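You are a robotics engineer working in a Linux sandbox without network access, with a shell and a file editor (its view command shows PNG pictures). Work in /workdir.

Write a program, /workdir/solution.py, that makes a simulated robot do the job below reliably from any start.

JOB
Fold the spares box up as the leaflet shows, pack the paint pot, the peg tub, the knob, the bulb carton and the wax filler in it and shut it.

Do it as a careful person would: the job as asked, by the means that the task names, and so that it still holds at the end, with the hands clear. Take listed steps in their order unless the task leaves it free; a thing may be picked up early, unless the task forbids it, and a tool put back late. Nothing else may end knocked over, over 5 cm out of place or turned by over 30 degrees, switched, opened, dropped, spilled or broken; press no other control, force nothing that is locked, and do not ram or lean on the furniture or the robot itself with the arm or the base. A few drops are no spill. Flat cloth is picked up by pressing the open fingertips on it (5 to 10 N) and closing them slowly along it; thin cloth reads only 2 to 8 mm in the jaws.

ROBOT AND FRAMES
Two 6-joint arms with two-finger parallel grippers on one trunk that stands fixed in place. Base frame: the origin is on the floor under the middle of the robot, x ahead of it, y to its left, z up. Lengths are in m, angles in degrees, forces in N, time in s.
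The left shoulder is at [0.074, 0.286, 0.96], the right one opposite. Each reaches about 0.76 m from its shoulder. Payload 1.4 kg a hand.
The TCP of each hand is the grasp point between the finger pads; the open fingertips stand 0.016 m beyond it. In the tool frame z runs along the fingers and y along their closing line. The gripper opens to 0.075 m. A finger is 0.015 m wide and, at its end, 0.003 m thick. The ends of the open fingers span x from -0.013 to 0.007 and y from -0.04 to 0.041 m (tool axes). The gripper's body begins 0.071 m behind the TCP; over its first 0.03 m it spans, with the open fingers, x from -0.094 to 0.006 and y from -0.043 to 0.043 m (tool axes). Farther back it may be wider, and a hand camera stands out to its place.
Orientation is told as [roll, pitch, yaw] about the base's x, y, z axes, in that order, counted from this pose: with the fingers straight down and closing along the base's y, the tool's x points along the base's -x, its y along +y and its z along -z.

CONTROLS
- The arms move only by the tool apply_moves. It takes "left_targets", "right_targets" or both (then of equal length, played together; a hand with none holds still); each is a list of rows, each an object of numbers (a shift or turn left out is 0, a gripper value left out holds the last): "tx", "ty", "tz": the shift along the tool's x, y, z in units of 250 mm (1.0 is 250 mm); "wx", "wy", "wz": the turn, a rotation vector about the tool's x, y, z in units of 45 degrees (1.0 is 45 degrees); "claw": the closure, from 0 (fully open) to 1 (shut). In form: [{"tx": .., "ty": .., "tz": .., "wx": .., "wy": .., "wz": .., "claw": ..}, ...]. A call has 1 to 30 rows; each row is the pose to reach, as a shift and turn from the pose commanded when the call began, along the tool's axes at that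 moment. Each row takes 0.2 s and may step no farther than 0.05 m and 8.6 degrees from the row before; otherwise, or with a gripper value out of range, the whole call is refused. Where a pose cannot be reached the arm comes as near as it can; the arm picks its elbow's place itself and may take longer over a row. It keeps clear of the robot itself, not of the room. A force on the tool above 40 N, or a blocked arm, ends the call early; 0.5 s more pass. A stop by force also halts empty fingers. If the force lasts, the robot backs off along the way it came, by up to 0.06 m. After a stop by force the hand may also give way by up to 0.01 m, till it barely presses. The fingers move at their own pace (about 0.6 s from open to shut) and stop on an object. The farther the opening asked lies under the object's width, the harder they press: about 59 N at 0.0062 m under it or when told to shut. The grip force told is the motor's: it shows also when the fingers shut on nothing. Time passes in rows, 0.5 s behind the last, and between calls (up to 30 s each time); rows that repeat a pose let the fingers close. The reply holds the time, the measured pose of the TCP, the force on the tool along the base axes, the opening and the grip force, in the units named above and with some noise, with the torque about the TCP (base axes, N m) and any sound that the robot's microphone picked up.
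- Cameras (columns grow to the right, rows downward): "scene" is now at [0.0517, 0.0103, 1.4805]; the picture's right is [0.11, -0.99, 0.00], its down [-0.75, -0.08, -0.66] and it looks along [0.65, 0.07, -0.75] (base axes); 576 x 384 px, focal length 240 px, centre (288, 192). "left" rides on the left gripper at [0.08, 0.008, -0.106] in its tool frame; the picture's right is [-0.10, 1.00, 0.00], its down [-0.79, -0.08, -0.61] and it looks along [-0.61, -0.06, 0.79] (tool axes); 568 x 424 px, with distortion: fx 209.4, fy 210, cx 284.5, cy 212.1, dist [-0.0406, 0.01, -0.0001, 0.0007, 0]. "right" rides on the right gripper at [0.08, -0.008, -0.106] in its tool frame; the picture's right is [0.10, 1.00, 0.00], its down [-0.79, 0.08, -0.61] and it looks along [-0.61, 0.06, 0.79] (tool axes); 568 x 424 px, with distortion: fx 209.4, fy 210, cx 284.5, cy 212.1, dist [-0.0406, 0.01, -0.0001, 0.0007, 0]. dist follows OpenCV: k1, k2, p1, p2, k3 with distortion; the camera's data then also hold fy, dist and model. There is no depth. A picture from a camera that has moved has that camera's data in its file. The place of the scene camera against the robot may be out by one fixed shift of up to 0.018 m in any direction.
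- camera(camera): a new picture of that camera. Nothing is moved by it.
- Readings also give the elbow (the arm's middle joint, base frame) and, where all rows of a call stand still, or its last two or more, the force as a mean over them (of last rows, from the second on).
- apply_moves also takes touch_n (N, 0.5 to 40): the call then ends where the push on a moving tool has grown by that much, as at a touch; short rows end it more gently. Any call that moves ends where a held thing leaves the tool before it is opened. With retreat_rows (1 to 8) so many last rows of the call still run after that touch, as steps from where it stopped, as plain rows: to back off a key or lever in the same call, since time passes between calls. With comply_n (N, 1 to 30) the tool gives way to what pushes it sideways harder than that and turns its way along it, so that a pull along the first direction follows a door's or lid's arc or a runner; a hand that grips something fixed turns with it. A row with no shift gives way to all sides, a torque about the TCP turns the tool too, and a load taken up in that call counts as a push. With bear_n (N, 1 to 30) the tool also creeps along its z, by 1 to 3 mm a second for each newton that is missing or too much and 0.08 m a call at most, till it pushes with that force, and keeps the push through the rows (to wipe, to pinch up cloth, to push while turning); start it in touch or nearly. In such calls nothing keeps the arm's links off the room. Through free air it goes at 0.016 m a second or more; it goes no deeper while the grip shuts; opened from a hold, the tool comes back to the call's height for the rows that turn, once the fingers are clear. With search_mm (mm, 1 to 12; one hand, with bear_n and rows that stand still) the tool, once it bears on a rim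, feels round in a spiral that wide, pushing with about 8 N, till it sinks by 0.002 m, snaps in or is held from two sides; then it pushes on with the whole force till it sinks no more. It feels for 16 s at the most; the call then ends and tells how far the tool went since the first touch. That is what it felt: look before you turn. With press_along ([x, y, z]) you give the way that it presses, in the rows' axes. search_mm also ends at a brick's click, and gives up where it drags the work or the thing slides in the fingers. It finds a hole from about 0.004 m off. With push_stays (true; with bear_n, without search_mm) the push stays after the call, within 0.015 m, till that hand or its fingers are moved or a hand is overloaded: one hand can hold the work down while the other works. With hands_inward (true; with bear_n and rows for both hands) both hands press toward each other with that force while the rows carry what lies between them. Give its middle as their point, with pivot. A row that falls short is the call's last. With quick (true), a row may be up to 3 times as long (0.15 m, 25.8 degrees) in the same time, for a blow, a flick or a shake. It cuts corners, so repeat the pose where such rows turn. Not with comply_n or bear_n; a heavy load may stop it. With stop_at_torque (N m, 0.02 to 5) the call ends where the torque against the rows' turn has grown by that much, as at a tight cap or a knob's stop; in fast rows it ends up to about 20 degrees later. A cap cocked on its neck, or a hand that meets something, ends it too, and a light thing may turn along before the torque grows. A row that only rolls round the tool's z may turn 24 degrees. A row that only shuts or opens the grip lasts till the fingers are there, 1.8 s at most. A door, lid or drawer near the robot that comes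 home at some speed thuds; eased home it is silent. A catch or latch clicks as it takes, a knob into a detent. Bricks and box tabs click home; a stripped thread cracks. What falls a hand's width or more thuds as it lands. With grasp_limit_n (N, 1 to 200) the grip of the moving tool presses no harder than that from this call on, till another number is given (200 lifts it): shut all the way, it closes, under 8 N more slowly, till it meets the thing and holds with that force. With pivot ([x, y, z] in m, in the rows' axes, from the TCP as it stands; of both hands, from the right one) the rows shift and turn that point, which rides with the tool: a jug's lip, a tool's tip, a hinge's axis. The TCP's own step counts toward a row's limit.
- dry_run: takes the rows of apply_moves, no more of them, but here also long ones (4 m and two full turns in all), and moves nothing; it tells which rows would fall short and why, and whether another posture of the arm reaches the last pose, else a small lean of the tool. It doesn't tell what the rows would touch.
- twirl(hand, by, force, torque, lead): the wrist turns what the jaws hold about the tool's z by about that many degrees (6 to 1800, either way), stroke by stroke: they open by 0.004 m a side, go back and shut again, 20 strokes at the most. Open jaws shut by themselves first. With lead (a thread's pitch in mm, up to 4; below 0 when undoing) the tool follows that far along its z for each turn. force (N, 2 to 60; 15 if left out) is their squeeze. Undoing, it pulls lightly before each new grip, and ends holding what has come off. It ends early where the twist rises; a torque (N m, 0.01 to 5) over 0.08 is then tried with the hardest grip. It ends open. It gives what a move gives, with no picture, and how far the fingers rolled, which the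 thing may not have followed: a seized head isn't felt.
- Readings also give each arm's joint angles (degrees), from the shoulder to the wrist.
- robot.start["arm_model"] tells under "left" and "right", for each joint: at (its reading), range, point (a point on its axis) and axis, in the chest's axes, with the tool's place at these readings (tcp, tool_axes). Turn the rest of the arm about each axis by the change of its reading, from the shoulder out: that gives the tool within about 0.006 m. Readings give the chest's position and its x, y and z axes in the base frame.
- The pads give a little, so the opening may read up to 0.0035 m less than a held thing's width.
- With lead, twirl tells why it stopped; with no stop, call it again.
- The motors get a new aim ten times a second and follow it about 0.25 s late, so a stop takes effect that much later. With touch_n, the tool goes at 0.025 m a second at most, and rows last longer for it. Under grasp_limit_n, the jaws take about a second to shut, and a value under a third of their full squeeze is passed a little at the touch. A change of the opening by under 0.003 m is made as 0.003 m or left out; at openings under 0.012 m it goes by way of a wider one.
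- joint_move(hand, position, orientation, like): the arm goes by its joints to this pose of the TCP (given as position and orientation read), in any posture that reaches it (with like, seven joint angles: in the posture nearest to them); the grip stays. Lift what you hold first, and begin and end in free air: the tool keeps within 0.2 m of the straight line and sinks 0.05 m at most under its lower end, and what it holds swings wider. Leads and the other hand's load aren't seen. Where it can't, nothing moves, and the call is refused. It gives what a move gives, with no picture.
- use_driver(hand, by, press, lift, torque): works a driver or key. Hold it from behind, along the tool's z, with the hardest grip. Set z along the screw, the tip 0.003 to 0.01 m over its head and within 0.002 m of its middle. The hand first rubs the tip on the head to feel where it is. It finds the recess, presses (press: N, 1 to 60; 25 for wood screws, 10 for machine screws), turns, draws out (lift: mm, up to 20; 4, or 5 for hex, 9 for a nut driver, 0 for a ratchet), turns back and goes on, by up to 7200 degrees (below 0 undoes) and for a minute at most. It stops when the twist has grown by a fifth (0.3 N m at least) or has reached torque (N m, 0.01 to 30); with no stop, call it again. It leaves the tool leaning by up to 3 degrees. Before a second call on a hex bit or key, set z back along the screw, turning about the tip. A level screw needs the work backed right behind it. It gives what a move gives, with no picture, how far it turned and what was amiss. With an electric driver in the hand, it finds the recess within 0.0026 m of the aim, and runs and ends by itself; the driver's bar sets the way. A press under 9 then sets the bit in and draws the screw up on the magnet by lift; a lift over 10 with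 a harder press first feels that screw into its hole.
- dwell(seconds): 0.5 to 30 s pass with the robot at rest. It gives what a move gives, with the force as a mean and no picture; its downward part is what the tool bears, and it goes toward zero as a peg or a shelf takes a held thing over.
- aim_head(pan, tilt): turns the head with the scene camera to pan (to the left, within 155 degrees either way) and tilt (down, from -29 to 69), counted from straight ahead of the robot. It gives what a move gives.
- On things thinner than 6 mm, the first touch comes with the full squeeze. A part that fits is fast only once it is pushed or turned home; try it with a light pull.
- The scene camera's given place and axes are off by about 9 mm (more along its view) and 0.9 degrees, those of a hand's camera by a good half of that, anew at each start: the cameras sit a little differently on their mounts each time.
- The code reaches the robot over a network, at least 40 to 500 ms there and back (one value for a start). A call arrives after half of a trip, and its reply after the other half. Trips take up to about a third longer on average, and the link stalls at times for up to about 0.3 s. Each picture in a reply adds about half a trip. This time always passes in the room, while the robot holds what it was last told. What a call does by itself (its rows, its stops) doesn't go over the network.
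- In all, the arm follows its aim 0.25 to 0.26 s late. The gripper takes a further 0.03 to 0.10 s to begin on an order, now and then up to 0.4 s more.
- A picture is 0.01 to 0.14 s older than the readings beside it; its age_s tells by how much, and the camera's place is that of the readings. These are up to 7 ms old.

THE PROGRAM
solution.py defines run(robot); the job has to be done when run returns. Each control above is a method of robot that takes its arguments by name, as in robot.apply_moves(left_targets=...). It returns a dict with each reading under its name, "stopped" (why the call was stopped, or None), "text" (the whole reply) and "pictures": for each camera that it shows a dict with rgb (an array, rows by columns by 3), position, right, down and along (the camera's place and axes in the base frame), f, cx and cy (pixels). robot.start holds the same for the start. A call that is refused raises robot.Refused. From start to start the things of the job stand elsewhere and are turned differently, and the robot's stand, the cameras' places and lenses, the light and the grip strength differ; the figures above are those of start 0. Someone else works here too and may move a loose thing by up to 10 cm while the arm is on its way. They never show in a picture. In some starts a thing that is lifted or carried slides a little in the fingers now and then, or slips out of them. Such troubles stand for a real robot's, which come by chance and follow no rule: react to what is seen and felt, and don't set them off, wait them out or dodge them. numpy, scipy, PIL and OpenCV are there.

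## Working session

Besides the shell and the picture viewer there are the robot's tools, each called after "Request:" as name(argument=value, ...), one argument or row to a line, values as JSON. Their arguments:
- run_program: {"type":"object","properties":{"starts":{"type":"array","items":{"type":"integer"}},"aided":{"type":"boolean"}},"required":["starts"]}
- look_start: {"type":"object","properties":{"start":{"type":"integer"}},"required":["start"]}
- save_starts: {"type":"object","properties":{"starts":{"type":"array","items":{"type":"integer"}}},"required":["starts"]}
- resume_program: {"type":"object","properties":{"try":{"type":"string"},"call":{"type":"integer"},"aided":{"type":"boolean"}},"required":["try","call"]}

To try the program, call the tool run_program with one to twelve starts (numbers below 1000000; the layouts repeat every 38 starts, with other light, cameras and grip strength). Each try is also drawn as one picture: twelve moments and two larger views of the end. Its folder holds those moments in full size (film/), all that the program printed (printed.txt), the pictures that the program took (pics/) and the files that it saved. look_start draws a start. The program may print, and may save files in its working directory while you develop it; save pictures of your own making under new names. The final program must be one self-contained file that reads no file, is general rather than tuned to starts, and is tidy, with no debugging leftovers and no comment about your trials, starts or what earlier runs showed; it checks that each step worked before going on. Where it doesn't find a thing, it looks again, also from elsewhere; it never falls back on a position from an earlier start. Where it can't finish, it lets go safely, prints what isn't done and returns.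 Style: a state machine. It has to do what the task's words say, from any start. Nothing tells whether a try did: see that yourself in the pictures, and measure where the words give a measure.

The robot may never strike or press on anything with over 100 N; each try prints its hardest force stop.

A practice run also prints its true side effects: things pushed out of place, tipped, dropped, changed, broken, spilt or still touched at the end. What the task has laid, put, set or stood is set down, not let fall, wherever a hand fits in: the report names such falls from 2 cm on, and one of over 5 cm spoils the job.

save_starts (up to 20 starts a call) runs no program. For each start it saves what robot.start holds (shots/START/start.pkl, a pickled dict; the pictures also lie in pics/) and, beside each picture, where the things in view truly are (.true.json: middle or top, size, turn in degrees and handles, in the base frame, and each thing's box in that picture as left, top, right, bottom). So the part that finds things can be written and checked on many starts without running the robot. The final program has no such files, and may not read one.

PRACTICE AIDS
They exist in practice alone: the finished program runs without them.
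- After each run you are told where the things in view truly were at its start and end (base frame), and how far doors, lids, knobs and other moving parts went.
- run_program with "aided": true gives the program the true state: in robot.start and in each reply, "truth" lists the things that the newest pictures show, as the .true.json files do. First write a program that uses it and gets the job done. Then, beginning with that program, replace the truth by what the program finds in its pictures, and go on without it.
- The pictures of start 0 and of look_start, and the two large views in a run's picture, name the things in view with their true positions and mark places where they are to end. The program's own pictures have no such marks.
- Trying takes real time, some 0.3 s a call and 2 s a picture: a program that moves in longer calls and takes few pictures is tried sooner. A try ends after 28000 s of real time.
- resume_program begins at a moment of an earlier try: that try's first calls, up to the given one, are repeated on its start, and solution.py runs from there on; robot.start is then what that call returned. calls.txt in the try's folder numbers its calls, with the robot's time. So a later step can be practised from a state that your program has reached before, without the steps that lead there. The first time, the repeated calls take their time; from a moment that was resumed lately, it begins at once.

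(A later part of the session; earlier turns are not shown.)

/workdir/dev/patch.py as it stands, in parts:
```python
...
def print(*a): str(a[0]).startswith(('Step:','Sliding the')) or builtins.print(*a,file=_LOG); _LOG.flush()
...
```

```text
truly, parts that move: spares box inner wall turns from 90 (shut) to 0 (open) degrees: 0 at the start, 0 to 110.6 on the way, 97.4 at the end; spares box wall top turns from 90 (shut) to 0 (open) degrees: -0 at the start, -0 to 98.6 on the way, 81.6 at the end; spares box front wall turns from 90 (shut) to 0 (open) degrees: -0 at the start, -0 to 91.1 on the way, 89.4 at the end; spares box right front ear turns from 90 (shut) to 0 (open) degrees: -0 at the start, -1.7 to 138.2 on the way, 89.6 at the end; spares box left front ear turns from 90 (shut) to 0 (open) degrees: -0 at the start, -1.7 to 138.6 on the way, 89.6 at the end; spares box right side turns from 90 (shut) to 0 (open) degrees: 0 at the start, 0 to 135.5 on the way, 89.6 at the end; spares box left side turns from 90 (shut) to 0 (open) degrees: 0 at the start, -0.1 to 135.6 on the way, 89.5 at the end; spares box back wall turns from 90 (shut) to 0 (open) degrees: -0 at the start, -1.2 to 90.5 on the way, 87.4 at the end
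Sliding the box for: left side.
Sliding the box for: left side.
Sliding the box for: left side.
Step: left side.
Step: right side.
Sliding the box for: right side.
Step: right side.
Step: left back ear.
Sliding the box for: left front ear.
Step: left front ear.
Step: right front ear.
Sliding the box for: right back ear.
Step: right back ear.
Sliding the box for: front wall.
Step: front wall.
Step: inner wall.
Sliding the box for: lid flap.
Step: lid flap.
Sliding the box for: left lid wing.
Step: left lid wing.
Sliding the box for: right lid wing.
Step: right lid wing.
Step: right lid wing further.
Sliding the box for: back wall.
Step: back wall.
Step: knob.
Step: paint pot.
Step: wax filler.
Step: peg tub.
Step: bulb carton.
Sliding the box for: shutting.
Step: shutting.
Step: pressing.
Done: the box is folded, packed and shut.

start 197: the program ran to its end; ended at 1764 s after 844 calls; force stops 0; side effects: none; picture: runs/106_start197/film.png
truly, at the start (base frame, m): spares box middle [0.364, 0.002, 0.741], turned -85.0 degrees; paint pot middle [0.453, -0.379, 0.77], turned -139.0 degrees; spares box inside top [0.366, 0.002, 0.743], turned -85.0 degrees; peg tub middle [0.376, -0.417, 0.765], turned -139.0 degrees; knob middle [0.396, -0.313, 0.766], turned -139.0 degrees; bulb carton middle [0.315, -0.344, 0.768], turned -131.0 degrees; wax filler middle [0.314, -0.248, 0.762], turned -144.0 degrees; spares board middle [0.361, -0.337, 0.746], turned -139.0 degrees; spares box front wall middle [0.264, -0.008, 0.741], turned to -0.0 degrees (shut 90.0, open 0.0); spares box wall top middle [0.238, -0.01, 0.741], turned to -0.0 degrees (shut 90.0, open 0.0); spares box inner wall middle [0.211, -0.013, 0.741], turned to 0.0 degrees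 (shut 90.0, open 0.0); spares box right front ear middle [0.275, -0.137, 0.741], turned to -0.0 degrees (shut 90.0, open 0.0); spares box left front ear middle [0.25, 0.122, 0.741], turned to -0.0 degrees (shut 90.0, open 0.0); spares box right side middle [0.377, -0.128, 0.741], turned to 0.0 degrees (shut 90.0, open 0.0); spares box left side middle [0.352, 0.132, 0.741], turned to 0.0 degrees (shut 90.0, open 0.0); spares box back wall middle [0.464, 0.011, 0.741], turned to -0.0 degrees (shut 90.0, open 0.0)
truly, at the end (base frame, m): spares board middle [0.361, -0.337, 0.746], turned -139.0 degrees; box leaflet middle [0.588, 0.406, 0.873], turned -87.0 degrees; spares box right side middle [0.432, -0.202, 0.765], turned to 89.6 degrees (shut 90.0, open 0.0); spares box right lid wing middle [0.438, -0.2, 0.768], turned to 87.8 degrees (shut 90.0, open 0.0)
truly, parts that move: spares box front wall turns from 90 (shut) to 0 (open) degrees: -0 at the start, -0 to 90.7 on the way, 89.5 at the end; spares box wall top turns from 90 (shut) to 0 (open) degrees: -0 at the start, -0 to 98 on the way, 81.3 at the end; spares box inner wall turns from 90 (shut) to 0 (open) degrees: 0 at the start, 0 to 109.2 on the way, 97.7 at the end; spares box right front ear turns from 90 (shut) to 0 (open) degrees: -0 at the start, -0.8 to 138.6 on the way, 89.6 at the end; spares box left front ear turns from 90 (shut) to 0 (open) degrees: -0 at the start, -1.6 to 125.1 on the way, 89.6 at the end; spares box right side turns from 90 (shut) to 0 (open) degrees: 0 at the start, 0 to 134.8 on the way, 89.6 at the end; spares box left side turns from 90 (shut) to 0 (open) degrees: 0 at the start, 0 to 135.5 on the way, 89.6 at the end; spares box back wall turns from 90 (shut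) to 0 (open) degrees: -0 at the start, -0 to 90.5 on the way, 87.4 at the end
Step: right side.
Step: left side.
Step: left side.
Step: left front ear.
Step: right back ear.
Step: right front ear.
Sliding the box for: left back ear.
Step: left back ear.
Step: front wall.
Sliding the box for: inner wall.
Step: inner wall.
Sliding the box for: lid flap.
Step: lid flap.
Sliding the box for: left lid wing.
Step: left lid wing.
Sliding the box for: right lid wing.
Step: right lid wing.
Sliding the box for: left lid wing further.
Step: left lid wing further.
Sliding the box for: back wall.
Step: back wall.
Step: bulb carton.
Step: wax filler.
Step: knob.
Step: peg tub.
Step: paint pot.
Sliding the box for: shutting.
Step: shutting.
Step: pressing.
Done: the box is folded, packed and shut.

start 203: the program ran to its end; ended at 1626 s after 845 calls; force stops 0; side effects: none; picture: runs/106_start203/film.png
truly, at the start (base frame, m): spares box middle [0.348, 0.065, 0.741], turned -98.0 degrees; paint pot middle [0.548, -0.182, 0.77], turned -36.0 degrees; spares box inside top [0.35, 0.065, 0.743], turned -98.0 degrees; peg tub middle [0.602, -0.25, 0.765], turned -36.0 degrees; knob middle [0.496, -0.252, 0.766], turned -36.0 degrees; bulb carton middle [0.544, -0.325, 0.768], turned -28.0 degrees; wax filler middle [0.451, -0.347, 0.762], turned -41.0 degrees; spares box front wall middle [0.249, 0.079, 0.741], turned to -0.0 degrees (shut 90.0, open 0.0); spares box wall top middle [0.222, 0.083, 0.741], turned to -0.0 degrees (shut 90.0, open 0.0); spares box inner wall middle [0.196, 0.087, 0.741], turned to -0.0 degrees (shut 90.0, open 0.0); spares box right front ear middle [0.229, -0.049, 0.741], turned to -0.0 degrees (shut 90.0, open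 0.0); spares box right side middle [0.33, -0.064, 0.741], turned to 0.0 degrees (shut 90.0, open 0.0); spares box left front ear middle [0.265, 0.208, 0.741], turned to -0.0 degrees (shut 90.0, open 0.0); spares box left side middle [0.366, 0.194, 0.741], turned to 0.0 degrees (shut 90.0, open 0.0); spares box back wall middle [0.447, 0.051, 0.741], turned to -0.0 degrees (shut 90.0, open 0.0); spares box right back ear middle [0.429, -0.077, 0.741], turned to 0.0 degrees (shut 90.0, open 0.0)
truly, at the end (base frame, m): box leaflet middle [0.635, 0.443, 0.873], turned -88.0 degrees; spares board middle [0.527, -0.281, 0.746], turned -36.0 degrees
truly, parts that move: spares box front wall turns from 90 (shut) to 0 (open) degrees: -0 at the start, -0 to 90.8 on the way, 89.4 at the end; spares box wall top turns from 90 (shut) to 0 (open) degrees: -0 at the start, -0 to 98.5 on the way, 81.8 at the end; spares box inner wall turns from 90 (shut) to 0 (open) degrees: -0 at the start, -0 to 109.6 on the way, 97.3 at the end; spares box right front ear turns from 90 (shut) to 0 (open) degrees: -0 at the start, -1.4 to 139.2 on the way, 89.6 at the end; spares box right side turns from 90 (shut) to 0 (open) degrees: 0 at the start, 0 to 135.3 on the way, 89.6 at the end; spares box left front ear turns from 90 (shut) to 0 (open) degrees: -0 at the start, -1.7 to 138.6 on the way, 89.6 at the end; spares box left side turns from 90 (shut) to 0 (open) degrees: 0 at the start, 0 to 135.6 on the way, 89.5 at the end; spares box back wall turns from 90 (shut) to 0 (open) degrees: -0 at the start, -0.2 to 90.5 on the way, 87.4 at the end
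Sliding the box for: left side.
Step: left side.
Step: right side.
Step: right side.
Step: left front ear.
Step: left back ear.
Step: right front ear.
Step: right back ear.
Step: front wall.
Sliding the box for: inner wall.
Step: inner wall.
Step: right lid wing.
Sliding the box for: lid flap.
Step: lid flap.
Sliding the box for: left lid wing.
Step: left lid wing.
Step: left lid wing further.
Sliding the box for: right lid wing further.
Step: right lid wing further.
Step: back wall.
Step: wax filler.
Step: knob.
Step: bulb carton.
Step: paint pot.
Step: peg tub.
Sliding the box for: shutting.
Step: shutting.
Step: pressing.
Done: the box is folded, packed and shut.

start 209: the program ran to its end; ended at 2381 s after 995 calls; force stops 0; side effects: none; picture: runs/106_start209/film.png
truly, at the start (base frame, m): spares box middle [0.338, 0.176, 0.741], turned -81.0 degrees; paint pot middle [0.496, -0.002, 0.77], turned 11.0 degrees; spares box inside top [0.339, 0.176, 0.743], turned -81.0 degrees; peg tub middle [0.583, -0.007, 0.765], turned 11.0 degrees; knob middle [0.513, -0.087, 0.766], turned 11.0 degrees; bulb carton middle [0.599, -0.1, 0.768], turned 19.0 degrees; wax filler middle [0.553, -0.184, 0.762], turned 6.0 degrees; spares box front wall middle [0.239, 0.16, 0.741], turned to -0.0 degrees (shut 90.0, open 0.0); spares box right side middle [0.358, 0.047, 0.741], turned to 0.0 degrees (shut 90.0, open 0.0); spares box wall top middle [0.212, 0.156, 0.741], turned to -0.0 degrees (shut 90.0, open 0.0); spares box right front ear middle [0.256, 0.031, 0.741], turned to -0.0 degrees (shut 90.0, open 0.0); spares box inner wall middle [0.186, 0.152, 0.741], turned to -0.0 degrees (shut 90.0, open 0.0); spares box back wall middle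 [0.437, 0.191, 0.741], turned to -0.0 degrees (shut 90.0, open 0.0); spares box right back ear middle [0.456, 0.062, 0.741], turned to 0.0 degrees (shut 90.0, open 0.0); spares box left side middle [0.318, 0.304, 0.741], turned to 0.0 degrees (shut 90.0, open 0.0); spares box left front ear middle [0.216, 0.288, 0.741], turned to -0.0 degrees (shut 90.0, open 0.0)
truly, at the end (base frame, m): spares box inside top [0.451, 0.166, 0.743], turned -53.0 degrees; spares box left side middle [0.386, 0.251, 0.765], turned to 89.7 degrees (shut 90.0, open 0.0); spares box left lid wing middle [0.392, 0.25, 0.767], turned to 87.8 degrees (shut 90.0, open 0.0)
truly, parts that move: spares box front wall turns from 90 (shut) to 0 (open) degrees: -0 at the start, -0 to 91.1 on the way, 89.4 at the end; spares box right side turns from 90 (shut) to 0 (open) degrees: 0 at the start, 0 to 135.2 on the way, 89.7 at the end; spares box wall top turns from 90 (shut) to 0 (open) degrees: -0 at the start, -0 to 98.4 on the way, 82.8 at the end; spares box right front ear turns from 90 (shut) to 0 (open) degrees: -0 at the start, -1.3 to 138.9 on the way, 89.6 at the end; spares box inner wall turns from 90 (shut) to 0 (open) degrees: -0 at the start, -0 to 108.8 on the way, 96.3 at the end; spares box back wall turns from 90 (shut) to 0 (open) degrees: -0 at the start, -1.5 to 90.5 on the way, 87.5 at the end; spares box right back ear turns from 90 (shut) to 0 (open) degrees: 0 at the start, -1.5 to 137.5 on the way, 85.6 at the end; spares box left side turns from 90 (shut) to 0 (open) degrees: 0 at the start, 0 to 136 on the way, 89.7 at the end
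Sliding the box for: right side.
Step: right side.
Sliding the box for: left side.
Step: left side.
Step: left side.
Step: right front ear.
Sliding the box for: left front ear.
Step: left front ear.
Sliding the box for: left back ear.
Step: left back ear.
Sliding the box for: right back ear.
Step: right back ear.
Sliding the box for: front wall.
Step: front wall.
Sliding the box for: inner wall.
Step: inner wall.
Sliding the box for: lid flap.
Step: lid flap.
Sliding the box for: left lid wing.
Step: left lid wing.
Sliding the box for: right lid wing.
Sliding the box for: right lid wing.
Step: right lid wing.
Step: right lid wing further.
Sliding the box for: back wall.
Step: back wall.
Step: paint pot.
Step: knob.
Step: peg tub.
Step: bulb carton.
Step: wax filler.
Sliding the box for: shutting.
Step: shutting.
Step: pressing.
Step: pressing.
Step: pressing.
Step: pressing.
Done: the box is folded, packed and shut.
```

```bash
cd /workdir; ls runs | tail -15; ls runs/106_start195 runs/106_start195/film; cat dev/mont.py; cat runs/106_start195/printed.txt
```

```text
104_start181
104_start183
105_start177
106_start191
106_start195
106_start197
106_start203
106_start209
106_start210
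106_start216
106_start220
106_start222
106_start223
106_start225
106_start227
runs/106_start195:
calls.txt
film
film.png
pics
printed.txt
solution.py

runs/106_start195/film:
00_0s.png
01_910s.png
02_1522s.png
03_1816s.png
04_2033s.png
05_2188s.png
06_2393s.png
07_2552s.png
08_2658s.png
09_2749s.png
10_2856s.png
11_2919s.png
import sys, cv2, numpy as np
def mont(files,out,cols=3,scale=1.0,flip=True,crop=None):
    ims=[]
    for f in files:
        a=cv2.imread(f)
        if flip and 'scene' not in f and 'film' not in f: a=a[::-1,::-1]
        if crop and (('scene' in f)==(len(crop)>4)): a=a[crop[1]:crop[3],crop[0]:crop[2]]
        a=cv2.resize(a,None,fx=scale,fy=scale,interpolation=cv2.INTER_CUBIC if scale>1 else cv2.INTER_AREA)
        cv2.putText(a,f.split('/')[-1][:-4],(3,12),cv2.FONT_HERSHEY_SIMPLEX,0.45,(0,255,255),1)
        ims.append(a)
    H=max(i.shape[0] for i in ims);W=max(i.shape[1] for i in ims)
    rows=(len(ims)+cols-1)//cols
    M=np.zeros((H*rows,W*cols,3),np.uint8)
    for k,i in enumerate(ims): M[k//cols*H:k//cols*H+i.shape[0],k%cols*W:k%cols*W+i.shape[1]]=i
    cv2.imwrite(out,M)
if __name__=='__main__':
    import argparse
    ap=argparse.ArgumentParser();ap.add_argument('files',nargs='+');ap.add_argument('-o',default='/workdir/tmp/a.png');ap.add_argument('-c',type=int,default=3);ap.add_argument('-s',type=float,default=1);ap.add_argument('-k',default=None)
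    a=ap.parse_args();mont(a.files,a.o,a.c,a.s,crop=a.k and list(map(int,a.k.split(','))))
Step: right side.
Step: left side.
Step: left side.
Step: left front ear.
Sliding the box for: left back ear.
Step: left back ear.
Sliding the box for: right front ear.
Step: right front ear.
Sliding the box for: right back ear.
Step: right back ear.
Step: front wall.
Sliding the box for: inner wall.
Step: inner wall.
Sliding the box for: left lid wing.
Step: left lid wing.
Sliding the box for: right lid wing.
Step: right lid wing.
Sliding the box for: lid flap.
Step: lid flap.
Step: left lid wing further.
Sliding the box for: right lid wing further.
Step: right lid wing further.
Sliding the box for: back wall.
Step: back wall.
Step: paint pot.
Sliding the box for: packing.
Step: peg tub.
Step: knob.
Step: bulb carton.
Step: bulb carton.
Step: wax filler.
Step: wax filler.
Sliding the box for: shutting.
Sliding the box for: shutting.
Step: shutting.
Setback: the box is not where it was.
Sliding the box for: shutting.
Step: shutting.
Step: shutting.
Step: shutting.
Step: shutting.
Step: pressing.
Step: pressing.
Step: pressing.
Step: pressing.
Step: pressing.
Step: pressing.
Step: pressing.
Step: pressing.
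Step: pressing.
Not done: pressing
```

```bash
cd /workdir; wc src/*; cat src/9_job.py
```

```text
   279   1581  12162 src/1_geometry.py
   152    867   7412 src/2_box.py
   392   2408  20604 src/3_vision.py
   121    827   6801 src/3b_spares.py
   252   1186  11995 src/4_rig.py
   327   1769  15860 src/5_plan.py
   143    884   7766 src/5b_packplan.py
   474   2650  20783 src/6_folds.py
   234   1194  10972 src/7_performer.py
   154    762   7367 src/8_packer.py
   266   1270  12438 src/9_job.py
  2794  15398 134160 total
# ---------------------------------------------------------------------------------------------
# The job as a state machine: each state is a method that returns the next one
# ---------------------------------------------------------------------------------------------

# A task: a crease and the angles of it at which the task is due, its moves, and the styles in
# which these can be made, the best first.
Task = collections.namedtuple('Task', 'crease due step styles')
STANDS = 35  # from this angle on, the jaws get round a flap without a scoop


def side_task(side):
    return Task(f'{SIDE_NAME[side]} side', (-90, STANDS), partial(fold_side, side=side),
                dict(pitch=(20, 30, 8, 38, -5), along=(0, -0.04, 0.04),
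                     helper_pitch=(15, 30, 0, 40), helper_along=(0, 0.035, -0.045)))


def ear_task(side, end, due=(-90, 60)):
    return Task(f'{SIDE_NAME[side]} {end} ear', due, partial(fold_ear, side=side, end=end),
                dict(pitch=(0, 10, -10, 20, -20), helper_pitch=(20,)))


def lid_flap_task(name):
    return Task(name, (-90, STANDS), partial(fold_lid_flap, name=name),
                dict(pitch=(30, 38, 20), share=(1, 0),
                     holder=(('front', 0), ('front', 20), ('side', 5), ('side', -10))))


def further_task(name, least):
    return Task(name, (STANDS, least), partial(fold_further, name=name),
                dict(side=(LEFT, RIGHT), pitch=(30, 20, 38, 10)))


LID_FLAPS_FURTHER = {
    f'{name} further': further_task(name, least)
    for name, least in (('lid flap', 55), ('left lid wing', 82), ('right lid wing', 82))}

# The leaflet's steps in their order; the tasks within one step are free.
LEAFLET = [
    {f'{name} further': further_task(name, 62) for name in SIDES},
    {f'{name} side': side_task(side) for side, name in SIDE_NAME.items()},
    {f'{name} {end} ear': ear_task(side, end)
     for side, name in SIDE_NAME.items() for end in ('front', 'back')},
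    {'front wall': Task('front wall', (-90, 18), raise_front_wall,
                        dict(side=(LEFT, RIGHT), slide=(0.09, 0.05, 0.12), pitch=(-15,)))},
    {'inner wall': Task('inner wall', None, roll_front_wall,
                        dict(side=(RIGHT, LEFT), lean=(10, 0, 20), helper_pitch=(0, -15, 15)))},
    {name: lid_flap_task(name) for name in ('lid flap', 'left lid wing', 'right lid wing')},
    LID_FLAPS_FURTHER,
    {f'{name} back ear further': ear_task(side, 'back', (60, 74))
     for side, name in SIDE_NAME.items()},
    {'back wall': Task('back wall', (-90, 29), raise_back_wall,
                       dict(side=(LEFT, RIGHT), pitch=(20, 30), lean=(0, 20), along=(0.04,)))},
    {'packing': Task(None, None, reach_into_box,
                     dict(side=(RIGHT, LEFT), pitch=(10, 25), heading=(0, 45)))},
    {'shutting': Task('lid', (-90, 160), shut_lid,
                      dict(side=(LEFT, RIGHT), pitch=(25, 35, 15), lean=(10, 20, 0)))},
    {'pressing': Task('lid', (160, 174), press_lid,
                      dict(side=(LEFT, RIGHT), pitch=(0, 8, 20), lean=(10, 25)))}]
TASKS = {name: task for step in LEAFLET for name, task in step.items()}
LAST_STEPS = LEAFLET[-4:]  # all that can still be done once the lid has left the table
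MOST_TRIES, MOST_SETBACKS = 9, 40


class Job:
    def __init__(self, robot):
        self.rig = Rig(robot)
        self.room = self.planner = self.do = self.packer = None
        self.due = self.task = self.style = self.just_folded = None
        self.tries, self.made = collections.Counter(), set()

    def run(self, state):
        while state:
            try:
                state = state()
            except Setback as setback:
                print(f'Setback: {setback}.')
                self.tries['setbacks'] += 1
                state = self.recover if self.tries['setbacks'] < MOST_SETBACKS else self.give_up

    def survey(self):
        """Clear the view, and find the blank, the table's edges and what else stands there."""
        rig = self.rig
        for side, arm in rig.arms.items():
            x, y, _ = rig.pose(side)[:3, 3]
            bearing = np.degrees(np.arctan2(y - arm.foot[1], 0.25))
            lifted = shift(max(x, 0.3), y, 0.3) @ turn(Z, bearing) @ leaning(side, pitch=30)
            rig.swing(side, [arm.joints_for(lifted), arm.joints_for(parked_pose(side))], FULL_GAP)
        rig.aim_head(HEAD_PANS[self.tries['setbacks'] % len(HEAD_PANS)])
        rig.scene_error, rig.colours = np.eye(4), {}
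        picture = rig.picture()
        blank, poses, _ = fit_box(search_blank(picture), [picture],
                                  np.r_[0.02, 0.02, 4, FIXED_CREASES], [(0.012, 0.015)],
                                  (0.02, 0.02, 0.01, 0.006, 0.003, 0.003))
        found, expected = agreement(blank, [picture], poses).sum(1)
        if found < max(60, 0.7 * expected):
            raise Setback('the flat blank is not to be seen')
        rig.scene_error, picture.pose = inv(picture.pose) @ poses[0], poses[0]
        rig.colours[None] = picture.card_colours(blank)
        self.room = Room(picture, blank)
        self.planner = Planner(rig, self.room)
        self.do = Performer(rig, self.planner, blank)
        self.packer = Packer(self.do)
        for name in SPARES:
            self.packer.find(name, [picture], 0.2)
        return self.calibrate

    def calibrate(self):
        """Let each hand see the blank from all sides, to learn where the hands truly are."""
        rig, blank, sightings, fingertips = self.rig, self.do.box, [], {}
        for side in rig.arms:
            pictures = []
            for pose in self.planner.calibration_views(side, blank):
                self.do.travel(side, pose, FULL_GAP)
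                pictures.append(rig.picture(side))
                sighting = sight_blank(pictures[-1], blank)
                if sighting:
                    sightings.append((side, pictures[-1], *sighting))
                    if sum(seen[0] == side for seen in sightings) == 1:
                        calibrate(rig, sightings, fingertips)
            self.do.leave(side)
            colours = [picture.colours for by, picture, *_ in sightings if by == side]
            if len(colours) < 5:
                raise Setback('the blank was not seen often enough')
            fingertips[side], rig.colours[side] = fingertip_pixels(pictures), np.median(colours, 0)
        picture = rig.picture()
        found, expected = agreement(blank, [picture], [picture.pose]).sum(1)
        if found < 0.7 * expected:
            raise Setback('the blank was moved')
        calibrate(rig, sightings, fingertips)
        self.due = []
        return self.inspect

    def inspect(self):
        """See how far the job has got, and take up the first step that is not done."""
        pictures = self.do.inspect(self.just_folded)
        self.just_folded = None
        if self.do.box.raised_lid() < 75:
            self.packer.take_stock(pictures)
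        for step in self.steps_left():
            self.due = [name for name in step if self.is_due(name)]
            if self.due:
                return self.position
        print('Done: the box is folded, packed and shut.')
        return None

    def steps_left(self):
        """A raised lid stays up, unless it has refused to shut: then its flaps are seen to."""
        late = any(self.tries[name] for name in ('back wall', *SPARES))
        if not late or self.do.box.raised_lid() < LID_UP:
            return LEAFLET
        refused = self.tries['shutting'] and self.do.box.raised_lid() < 90
        return [LID_FLAPS_FURTHER, *LAST_STEPS] if refused else LAST_STEPS

    def is_due(self, name):
        box, task = self.do.box, TASKS[name]
        if name == 'packing':
            return len(self.packer.packed) < len(SPARES) or bool(in_the_way(self.packer.packed))
        if name == 'inner wall':
            return not box.is_locked(name)
        if name == 'pressing' and name not in self.made:  # the last millimetres do not show
            return box.raised_lid() >= task.due[0]
        if name.endswith('front ear') and box.raised_front() > 25:
            return False
        angle = box.raised_lid() if task.crease == 'lid' else box.angles[task.crease]
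        begun = any(CREASED <= box.angles[side] < STANDS for side in SIDES)
        if begun and task.crease in SIDES and angle < CREASED:  # the other side comes first
            return False
        return task.due[0] <= angle < task.due[1]

    def best_task(self, plan):
        """Of the tasks that are due, the first with ample room, or else the one with the most."""
        plans = []
        for name in self.due:
            plans.append((*plan(TASKS[name].step, TASKS[name].styles, self.do.box), name))
            if plans[-1][0] > AMPLE - 0.008:
                break
        return max(plans, key=lambda plan: plan[0])

    def position(self):
        """Slide the box to where both arms can do one of the tasks that are due."""
        room, _, self.style, self.task = self.best_task(
            partial(self.planner.choose, places=place_of(self.do.box.pose)[None]))
        if room < ENOUGH:
            slides = Slides(self.planner, self.do.box)
            best, place, _, task = self.best_task(partial(self.planner.best_place, slides=slides))
            count = self.tries[task, 'slide']
            worthwhile = 0.002 + 0.0005 * count if room < SCANT < best else 0.004 + 0.002 * count
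            if best - room > worthwhile and count < 2 * MOST_TRIES:
                self.tries[task, 'slide'] += 1
                print(f'Sliding the box for: {task}.')
                self.do.slide(slides.path(place))
                return self.inspect
        if self.style is None:
            return self.give_up
        return self.pack if self.task == 'packing' else self.fold

    def fold(self):
        """Make one fold; the next look at the box tells whether it has held."""
        self.tries[self.task] += 1
        if self.tries[self.task] > MOST_TRIES:
            return self.give_up
        print(f'Step: {self.task}.')
        self.just_folded = TASKS[self.task].crease
        self.planner.tried[TASKS[self.task].step, *self.style.values()] += 1
        TASKS[self.task].step(self.do, **self.style)
        self.made.add(self.task)
        return self.inspect

    def pack(self):
        """Move one spare into the box, or nearer to it."""
        if self.packer.missing():
            return self.seek
        name, plan = next_transfer(self.planner, self.do.box, self.packer.packed,
                                   self.style['side'], self.tries)
        self.tries[name] += 1
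        if self.tries[name] > 2 * MOST_TRIES:
            return self.give_up
        print(f'Step: {name}.')
        if self.packer.transfer(name, plan):
            return self.inspect
        self.do.leave(plan.side)
        return self.position if self.is_due('packing') else self.inspect

    def seek(self):
        """Look all over the table for what is missing: with the head, then with each hand."""
        def all_found(picture):
            return all([self.packer.find(name, [picture]) for name in self.packer.missing()])

        self.tries['seeking'] += 1
        rig = self.rig
        for side, view in self.packer.search_views():
            self.do.travel(side, view, FULL_GAP)
            found = all_found(rig.picture(side))
            self.do.leave(side)
            if found:
                break
        else:
            for pan in HEAD_PANS[::-1]:
                rig.aim_head(pan)
                all_found(rig.picture())
        if self.tries['seeking'] > 2 * MOST_TRIES or self.packer.missing():
            return self.give_up
        return self.position if self.is_due('packing') else self.inspect

    def recover(self):
        """Let go of everything and draw back."""
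        if self.due is None:
            return self.survey
        if self.task == 'inner wall' and self.do.heard('click'):
            self.do.expect(TRAY)
        self.do.withdraw()
        return self.inspect

    def give_up(self):
        """Let go of everything, and tell what is left to do."""
        if self.due is None:
            print('Not done: anything, as the blank was not found.')
            return None
        self.do.withdraw()
        print('Not done:', ', '.join(name for name in TASKS if self.is_due(name)))
        return None


def run(robot):
    job = Job(robot)
    job.run(job.survey)
```

```bash
cd /workdir; python3 -c "
import cv2
a=cv2.imread('runs/106_start195/film.png');print(a.shape)"; sed -n 385,474p src/6_folds.py; cat src/2_box.py
```

```text
(1000, 1280, 3)
    do.move(-side, [raised(hold, -0.012)])
    do.lever(side, [rod(angle) for angle in span(6, 87, 2)], 0.015, 12)
    do.wait(SET_TIME)
    do.move(side, [*(rod(angle, off=0.01) for angle in (80, 60, 40)), rod(35, y=0.17, off=0.02)])
    do.expect({'back wall': 42, 'lid': 2})
    let_go(do, -side, hold, 0.03)


def astride(side, point, gap, lean, pitch=20):
    """Jaws that close along the box's x, with the front fingertip at a point."""
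    pose = shift(*point) @ leaning(side, lean, pitch, -90 * side)
    return pose @ shift(y=np.sign(pose[0, 1]) * gap / 2)


def push_lid(do, side, pitch, last):
    """Push the lid from behind till it has been raised by this angle. Returns the hand's pose."""
    def rod(angle, off=0.003):
        x, y = (np.interp(angle, (70, 115), ends) for ends in ((0.22, 0.225), (0.075, 0.035)))
        return behind_lid(side, angle, x, pitch, y, off, crease)

    first, crease = do.box.raised_lid(), do.angle('lid')
    do.move(side, [rod(first, 0.035)])
    do.lever(side, [rod(angle) for angle in span(min(first, last) - 8, last, 2)], 0.02, 8)
    return rod


def shut_lid(do, side, pitch, lean):
    """Crease the lid while the other hand holds the box, bring it over, and tuck its flap in."""
    def beside_lid():
        return behind_lid(side, do.box.raised_lid(), 0.22, pitch, 0.15, 0.035, do.angle('lid'))

    if do.angle('lid') < 10:
        hold = front_grip(-side, 40, 0.06)
        do.reach(side, beside_lid(), 0.0)
        take(do, -side, hold, 0.035, DOUBLE_WALL)
        do.look(side)
        rod = push_lid(do, side, pitch, 127)
        do.wait(3)
        do.move(side, [rod(angle, 0.012) for angle in span(120, 60, 12)])
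        do.expect({'back wall': 48, 'lid': 15})
        do.move(side, [beside_lid()])
        do.move(-side, [hold])
        let_go(do, -side, hold, 0.03)
    do.reach(side, beside_lid(), 0.0)
    stop = astride(-side, (-0.081, side * 0.03, 0.02), 0, lean, 40)
    do.reach(-side, shift(-0.02, 0, 0.04) @ stop, 0.0)
    do.look(-side)
    do.move(-side, [shift(-0.01) @ stop, stop], step=0.01)
    rod = push_lid(do, side, pitch, 153)
    do.expect({'back wall': 89, 'lid': 64})
    tuck_flap(do, side, lean, stop, rod(153, 0.04))


def tuck_flap(do, side, lean, stop, clear):
    """One finger keeps the lid down and the other bends the flap in behind the front wall, while
    the other hand backs the box up. The flap's spring then holds the lid shut."""
    def jaws_at(x, z, gap=0.038):
        return astride(-side, (x, -side * 0.01, z), gap, lean)

    backing = astride(side, (0.089, side * 0.01, 0.025), 0, 25, 0)
    do.move(-side, [shift(-0.035) @ stop, jaws_at(-0.125, 0.14), jaws_at(-0.075, 0.145)], 0.038)
    do.look(-side)
    do.move(-side, [jaws_at(-0.072, 0.115), jaws_at(-0.073, 0.088)], step=0.01)
    do.move(side, [clear, shift(0.025, 0, 0.07) @ backing, shift(0.02) @ backing])
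    do.move(side, [backing], step=0.008)
    do.steer(-side, [jaws_at(*at) for at in ((-0.065, 0.085), (-0.057, 0.081), (-0.057, 0.071),
                                             (-0.058, 0.061), (-0.059, 0.053))], 0.012)
    do.move(-side, [jaws_at(-0.075, 0.055), jaws_at(-0.09, 0.052)], step=0.008)
    do.press(-side, jaws_at(-0.09, 0.037), 5)
    do.wait(SET_TIME)
    do.expect(SHUT)
    do.move(side, [shift(0.02) @ backing, shift(0.025, 0, 0.07) @ backing])
    do.move(-side, [jaws_at(-0.09, 0.04), jaws_at(-0.095, 0.11)], step=0.01)


def press_lid(do, side, pitch, lean):
    """Press a lid whose flap is in all the way down, and then the rim of the front wall."""
    lid, rim = (shift(x, side * 0.01, z) @ leaning(side, lean, pitch)
                for x, z in ((-0.05, 0.047), (-0.071, 0.05)))
    do.reach(side, raised(lid, 0.07), 0.0)
    do.look(side)
    for pose, force in ((lid, 6), (rim, 13)):
        do.move(side, [raised(pose, 0.025), raised(pose, 0.003)], step=0.01)
        do.press(side, pose, force)
        do.wait(SET_TIME)
        do.move(side, [pose, raised(pose, 0.025)], step=0.01)
    do.expect(SHUT)
    do.move(side, [raised(rim, 0.07)])


# ---------------------------------------------------------------------------------------------
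# The box: flat panels on creases
# ---------------------------------------------------------------------------------------------

CARD = 0.0028
SIDE_Y, EAR_X, WALL_X, LID_X, FLAP_X, WING_Y = 0.1065, 0.0731, 0.0766, 0.1237, 0.267, 0.1018
EDGE_Y = 0.1537
SIDE_NAME = {LEFT: 'left', RIGHT: 'right'}
SIDES = ('left side', 'right side')


def both_halves(half):
    return half + [(x, -y) for x, y in reversed(half)]


def blank_panels():
    """Rows of name, parent, a point on the crease, the crease's axis and the flat outline."""
    rows = [
        ('floor', None, (0, 0), Z, both_halves([(-WALL_X, SIDE_Y), (WALL_X, SIDE_Y)])),
        ('front wall', 'floor', (-WALL_X, 0), Y, both_halves([(-0.1236, 0.107), (-WALL_X, 0.107)])),
        ('wall top', 'front wall', (-0.1236, 0), Y,
         both_halves([(-0.1304, 0.1035), (-0.1236, 0.1035)])),
        ('inner wall', 'wall top', (-0.1304, 0), Y,
         both_halves([(-0.1765, 0.101), (-0.1304, 0.1035)])),
        ('back wall', 'floor', (WALL_X, 0), -Y, both_halves([(WALL_X, 0.107), (LID_X, 0.107)])),
        ('lid', 'back wall', (LID_X, 0), -Y, both_halves([(LID_X, WING_Y), (FLAP_X, WING_Y)])),
        ('lid flap', 'lid', (FLAP_X, 0), -Y, both_halves([(FLAP_X, 0.0965), (0.3056, 0.087)]))]
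    for side, name in SIDE_NAME.items():
        for part, parent, (x, y), axis, outline in (
                ('side', 'floor', (0, SIDE_Y), side * X,
                 [(-EAR_X, SIDE_Y), (-EAR_X, EDGE_Y), (EAR_X, EDGE_Y), (EAR_X, SIDE_Y)]),
                ('front ear', f'{name} side', (-EAR_X, 0), Y,
                 [(-0.134, 0.11), (-0.134, 0.142), (-0.1144, 0.1518), (-EAR_X, 0.1518),
                  (-EAR_X, 0.11)]),
                ('back ear', f'{name} side', (EAR_X, 0), -Y,
                 [(EAR_X, 0.11), (EAR_X, 0.1518), (0.1076, 0.1518), (0.126, 0.142), (0.126, 0.11)]),
                ('lid wing', 'lid', (0, WING_Y), side * X,
                 [(0.1283, WING_Y), (0.1326, 0.115), (0.144, 0.126), (0.171, 0.141),
                  (0.244, 0.141), (0.2594, WING_Y)])):
            outline = [(u, side * v) for u, v in outline][::side]
            rows.append((f'{name} {part}', parent, (x, side * y), axis, outline))
    return rows


class Blank:
    """The cut of the blank, with points along the panels' edges for matching to pictures."""

    def __init__(self):
        self.names, parents, points, axes, outlines = zip(*blank_panels())
        self.parents = [None if name is None else self.names.index(name) for name in parents]
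        self.pivots = np.array([(x, y, CARD / 2) for x, y in points])
        self.axes = np.array(axes)
        self.carried_by = np.eye(len(self.names), dtype=bool)
        self.borders = np.tile([0.0, 0.0, -1.0], (len(self.names), 6, 1))
        self.corners, edges = [], []
        for panel, outline in enumerate(outlines):
            if panel:
                self.carried_by[panel] |= self.carried_by[self.parents[panel]]
            corners = np.array([(x, y, CARD / 2) for x, y in outline])
            self.corners.append(corners)
            for k, (start, end) in enumerate(zip(corners, np.roll(corners, -1, 0))):
                outward = np.cross(Z, unit(end - start))
                self.borders[panel, k] = [*outward[:2], -outward @ start]
                count = int(norm(end - start) / 0.006)
                edges += [(panel, start + (end - start) * (i + 0.5) / count, outward)
                          for i in range(count)]
        self.edge_panels, self.edge_points, self.edge_outward = map(np.array, zip(*edges))

    def beyond(self, flat):
        """How far points (panels, points, 3), each in its panel's frame, are outside of it."""
        lines = self.borders
        return (flat[..., :2] @ np.swapaxes(lines[..., :2], 1, 2) + lines[:, None, :, 2]).max(-1)


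BLANK = Blank()
TRAY = {'front wall': 90, 'wall top': 79, 'inner wall': 100.5, 'left side': 89, 'right side': 89,
        'left front ear': 90, 'right front ear': 90}  # as they lock when the tabs click home
TUCKED = {'lid flap': 88, 'left lid wing': 88, 'right lid wing': 88, 'left back ear': 90,
          'right back ear': 90}
SHUT = TUCKED | {'back wall': 88, 'lid': 93}


class Box:
    """Where the box lies and how far each crease is folded."""

    def __init__(self, pose, angles=None):
        self.pose = pose
        self.angles = dict.fromkeys(BLANK.names, 0.0) | (angles or {})

    def changed(self, angles=None, pose=None):
        return Box(self.pose if pose is None else pose, self.angles | (angles or {}))

    def raised_lid(self):
        """The lid's angle from where it lay flat: 180 when it is shut."""
        return self.angles['back wall'] + self.angles['lid']

    def raised_front(self):
        """The same for the far end of the front wall's flap."""
        return sum(self.angles[name] for name in ('front wall', 'wall top', 'inner wall'))

    def is_locked(self, name):
        """Whether a crease is held by other panels, and mostly hidden by them."""
        if name in TRAY:
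            return abs(self.angles['inner wall'] - TRAY['inner wall']) < 0.1
        return name in TUCKED and self.raised_lid() > 160

    def frames(self):
        """For each panel, the pose that takes it from the flat blank to where it is."""
        frames = [self.pose]
        for panel, name in list(enumerate(BLANK.names))[1:]:
            fold = turn(BLANK.axes[panel], self.angles[name], BLANK.pivots[panel])
            frames.append(frames[BLANK.parents[panel]] @ fold)
        return np.array(frames)

    def frame(self, name):
        return self.frames()[BLANK.names.index(name)]

    def edges(self):
        """Points on the panels' edges, the way out of the panel there, and its normal."""
        frames = self.frames()[BLANK.edge_panels]
        points = carry(frames, BLANK.edge_points[:, None])[:, 0]
        outward = np.einsum('nij,nj->ni', frames[:, :3, :3], BLANK.edge_outward)
        return points, outward, frames[:, :3, 2]

    def clearance(self, middles, radii):
        """How far balls (..., balls, 3) are from the card."""
        flat = carry(inv(self.frames()), middles.reshape(-1, 3))
        apart = np.hypot(np.maximum(BLANK.beyond(flat), 0), flat[..., 2] - CARD / 2).min(0)
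        return (apart.reshape(middles.shape[:-1]) - radii - CARD / 2).min(-1)

    def beside(self, points):
        """How far points of the box frame are from all that the box covers, seen from above."""
        outline = carry(inv(self.pose), self.edges()[0])
        return np.maximum(outline.min(0) - points, points - outline.max(0))[..., :2].max(-1)

    def first_hit(self, eye, points):
        """The panel that each ray from the eye through a point meets first (-1: none), and
        how far along the way to that point."""
        to_flat = inv(self.frames())
        origin = carry(to_flat, eye[None])
        rays = carry(to_flat, points) - origin
        along = (CARD / 2 - origin[..., 2]) / (rays[..., 2] + 1e-12)
        inside = BLANK.beyond(origin + rays * along[..., None]) < CARD / 2
        along = np.where(inside & (along > 0), along, np.inf)
        nearest = along.min(0)
        return np.where(np.isfinite(nearest), along.argmin(0), -1), nearest


def in_box(box, points):
    return (abs(carry(inv(box.pose), points)[..., :2]) < [WALL_X, SIDE_Y]).all(-1)
```

View /workdir/runs/106_start195/film.png

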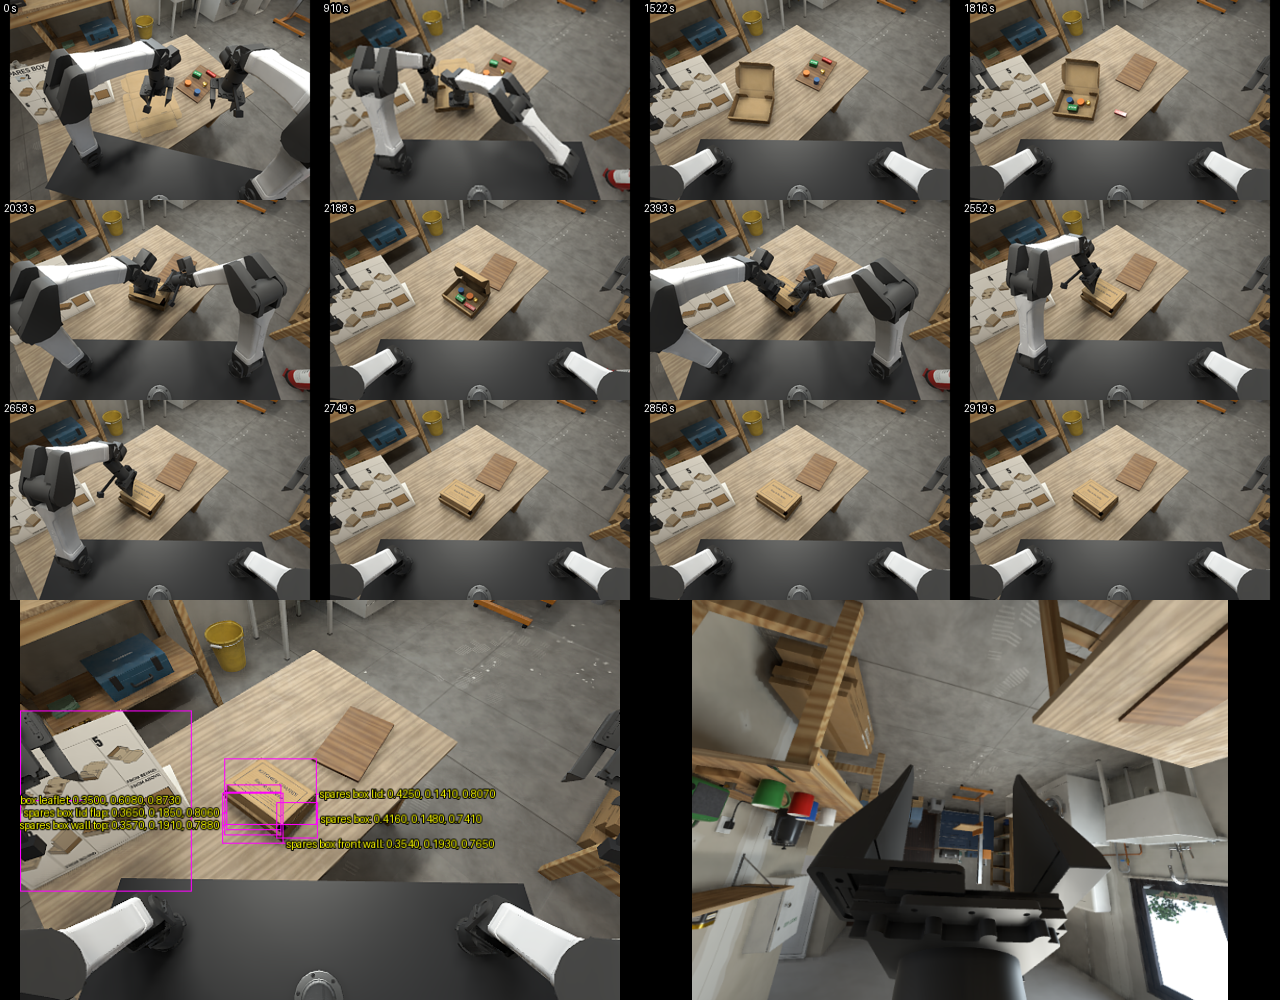

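```bash
cd /workdir; ls runs/106_start195/pics | grep png | tail -75 | tr '\n' ' '; echo; tail -5 runs/106_start195/calls.txt | cut -c1-250; wc -l runs/106_start195/calls.txt; grep -n camera runs/106_start195/calls.txt | tail -62 | cut -c1-100
```

```text
701_scene.png 710_right.png 712_left.png 714_scene.png 716_left.png 717_scene.png 726_right.png 728_left.png 730_scene.png 732_left.png 734_left.png 740_left.png 741_scene.png 750_right.png 752_left.png 754_scene.png 756_right.png 758_right.png 764_right.png 765_scene.png 773_left.png 775_right.png 777_scene.png 779_right.png 781_right.png 795_left.png 797_right.png 799_scene.png 801_left.png 803_left.png 809_left.png 810_scene.png 819_right.png 821_left.png 823_scene.png 825_right.png 827_right.png 841_left.png 843_right.png 845_scene.png 847_left.png 849_left.png 855_left.png 856_scene.png 865_right.png 867_left.png 869_scene.png 871_left.png 872_scene.png 881_left.png 883_right.png 885_scene.png 887_left.png 888_scene.png 897_left.png 899_right.png 901_scene.png 905_left.png 906_scene.png 909_right.png 910_scene.png 936_left.png 937_scene.png 956_left.png 957_scene.png 965_left.png 967_right.png 969_scene.png 971_left.png 972_scene.png 981_left.png 983_right.png 985_scene.png 988_left.png 989_scene.png 
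1319 2910.6 s camera
1320 2914.1 s apply_moves
1321 2914.3 s camera
1322 2917.9 s apply_moves
1323 2918.8 s apply_moves
1323 runs/106_start195/calls.txt
1046:1046 2268.0 s camera
1048:1048 2272.2 s camera
1050:1050 2275.9 s camera
1053:1053 2289.3 s camera
1054:1054 2289.5 s camera
1066:1066 2305.2 s camera
1067:1067 2305.4 s camera
1097:1097 2354.7 s camera
1099:1099 2358.9 s camera
1101:1101 2362.6 s camera
1104:1104 2375.9 s camera
1105:1105 2376.1 s camera
1118:1118 2392.5 s camera
1119:1119 2392.7 s camera
1146:1146 2438.4 s camera
1148:1148 2442.7 s camera
1150:1150 2446.3 s camera
1152:1152 2453.4 s camera
1153:1153 2453.6 s camera
1165:1165 2487.1 s camera
1167:1167 2490.8 s camera
1169:1169 2495.1 s camera
1171:1171 2502.8 s camera
1172:1172 2503.0 s camera
1184:1184 2536.3 s camera
1186:1186 2540.0 s camera
1188:1188 2544.2 s camera
1190:1190 2551.9 s camera
1191:1191 2552.1 s camera
1203:1203 2586.3 s camera
1205:1205 2589.9 s camera
1207:1207 2594.2 s camera
1209:1209 2602.3 s camera
1210:1210 2602.5 s camera
1222:1222 2641.9 s camera
1224:1224 2646.1 s camera
1226:1226 2649.8 s camera
1228:1228 2657.6 s camera
1229:1229 2657.8 s camera
1241:1241 2691.5 s camera
1243:1243 2695.1 s camera
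1245:1245 2699.4 s camera
1247:1247 2706.2 s camera
1248:1248 2706.4 s camera
1260:1260 2740.9 s camera
1262:1262 2744.6 s camera
1264:1264 2748.9 s camera
1266:1266 2756.8 s camera
1267:1267 2757.0 s camera
1279:1279 2798.2 s camera
1281:1281 2802.4 s camera
1283:1283 2806.1 s camera
1285:1285 2814.0 s camera
1286:1286 2814.2 s camera
1298:1298 2848.0 s camera
1300:1300 2851.6 s camera
1302:1302 2855.9 s camera
1304:1304 2864.2 s camera
1305:1305 2864.4 s camera
1317:1317 2906.3 s camera
1319:1319 2910.6 s camera
1321:1321 2914.3 s camera
```

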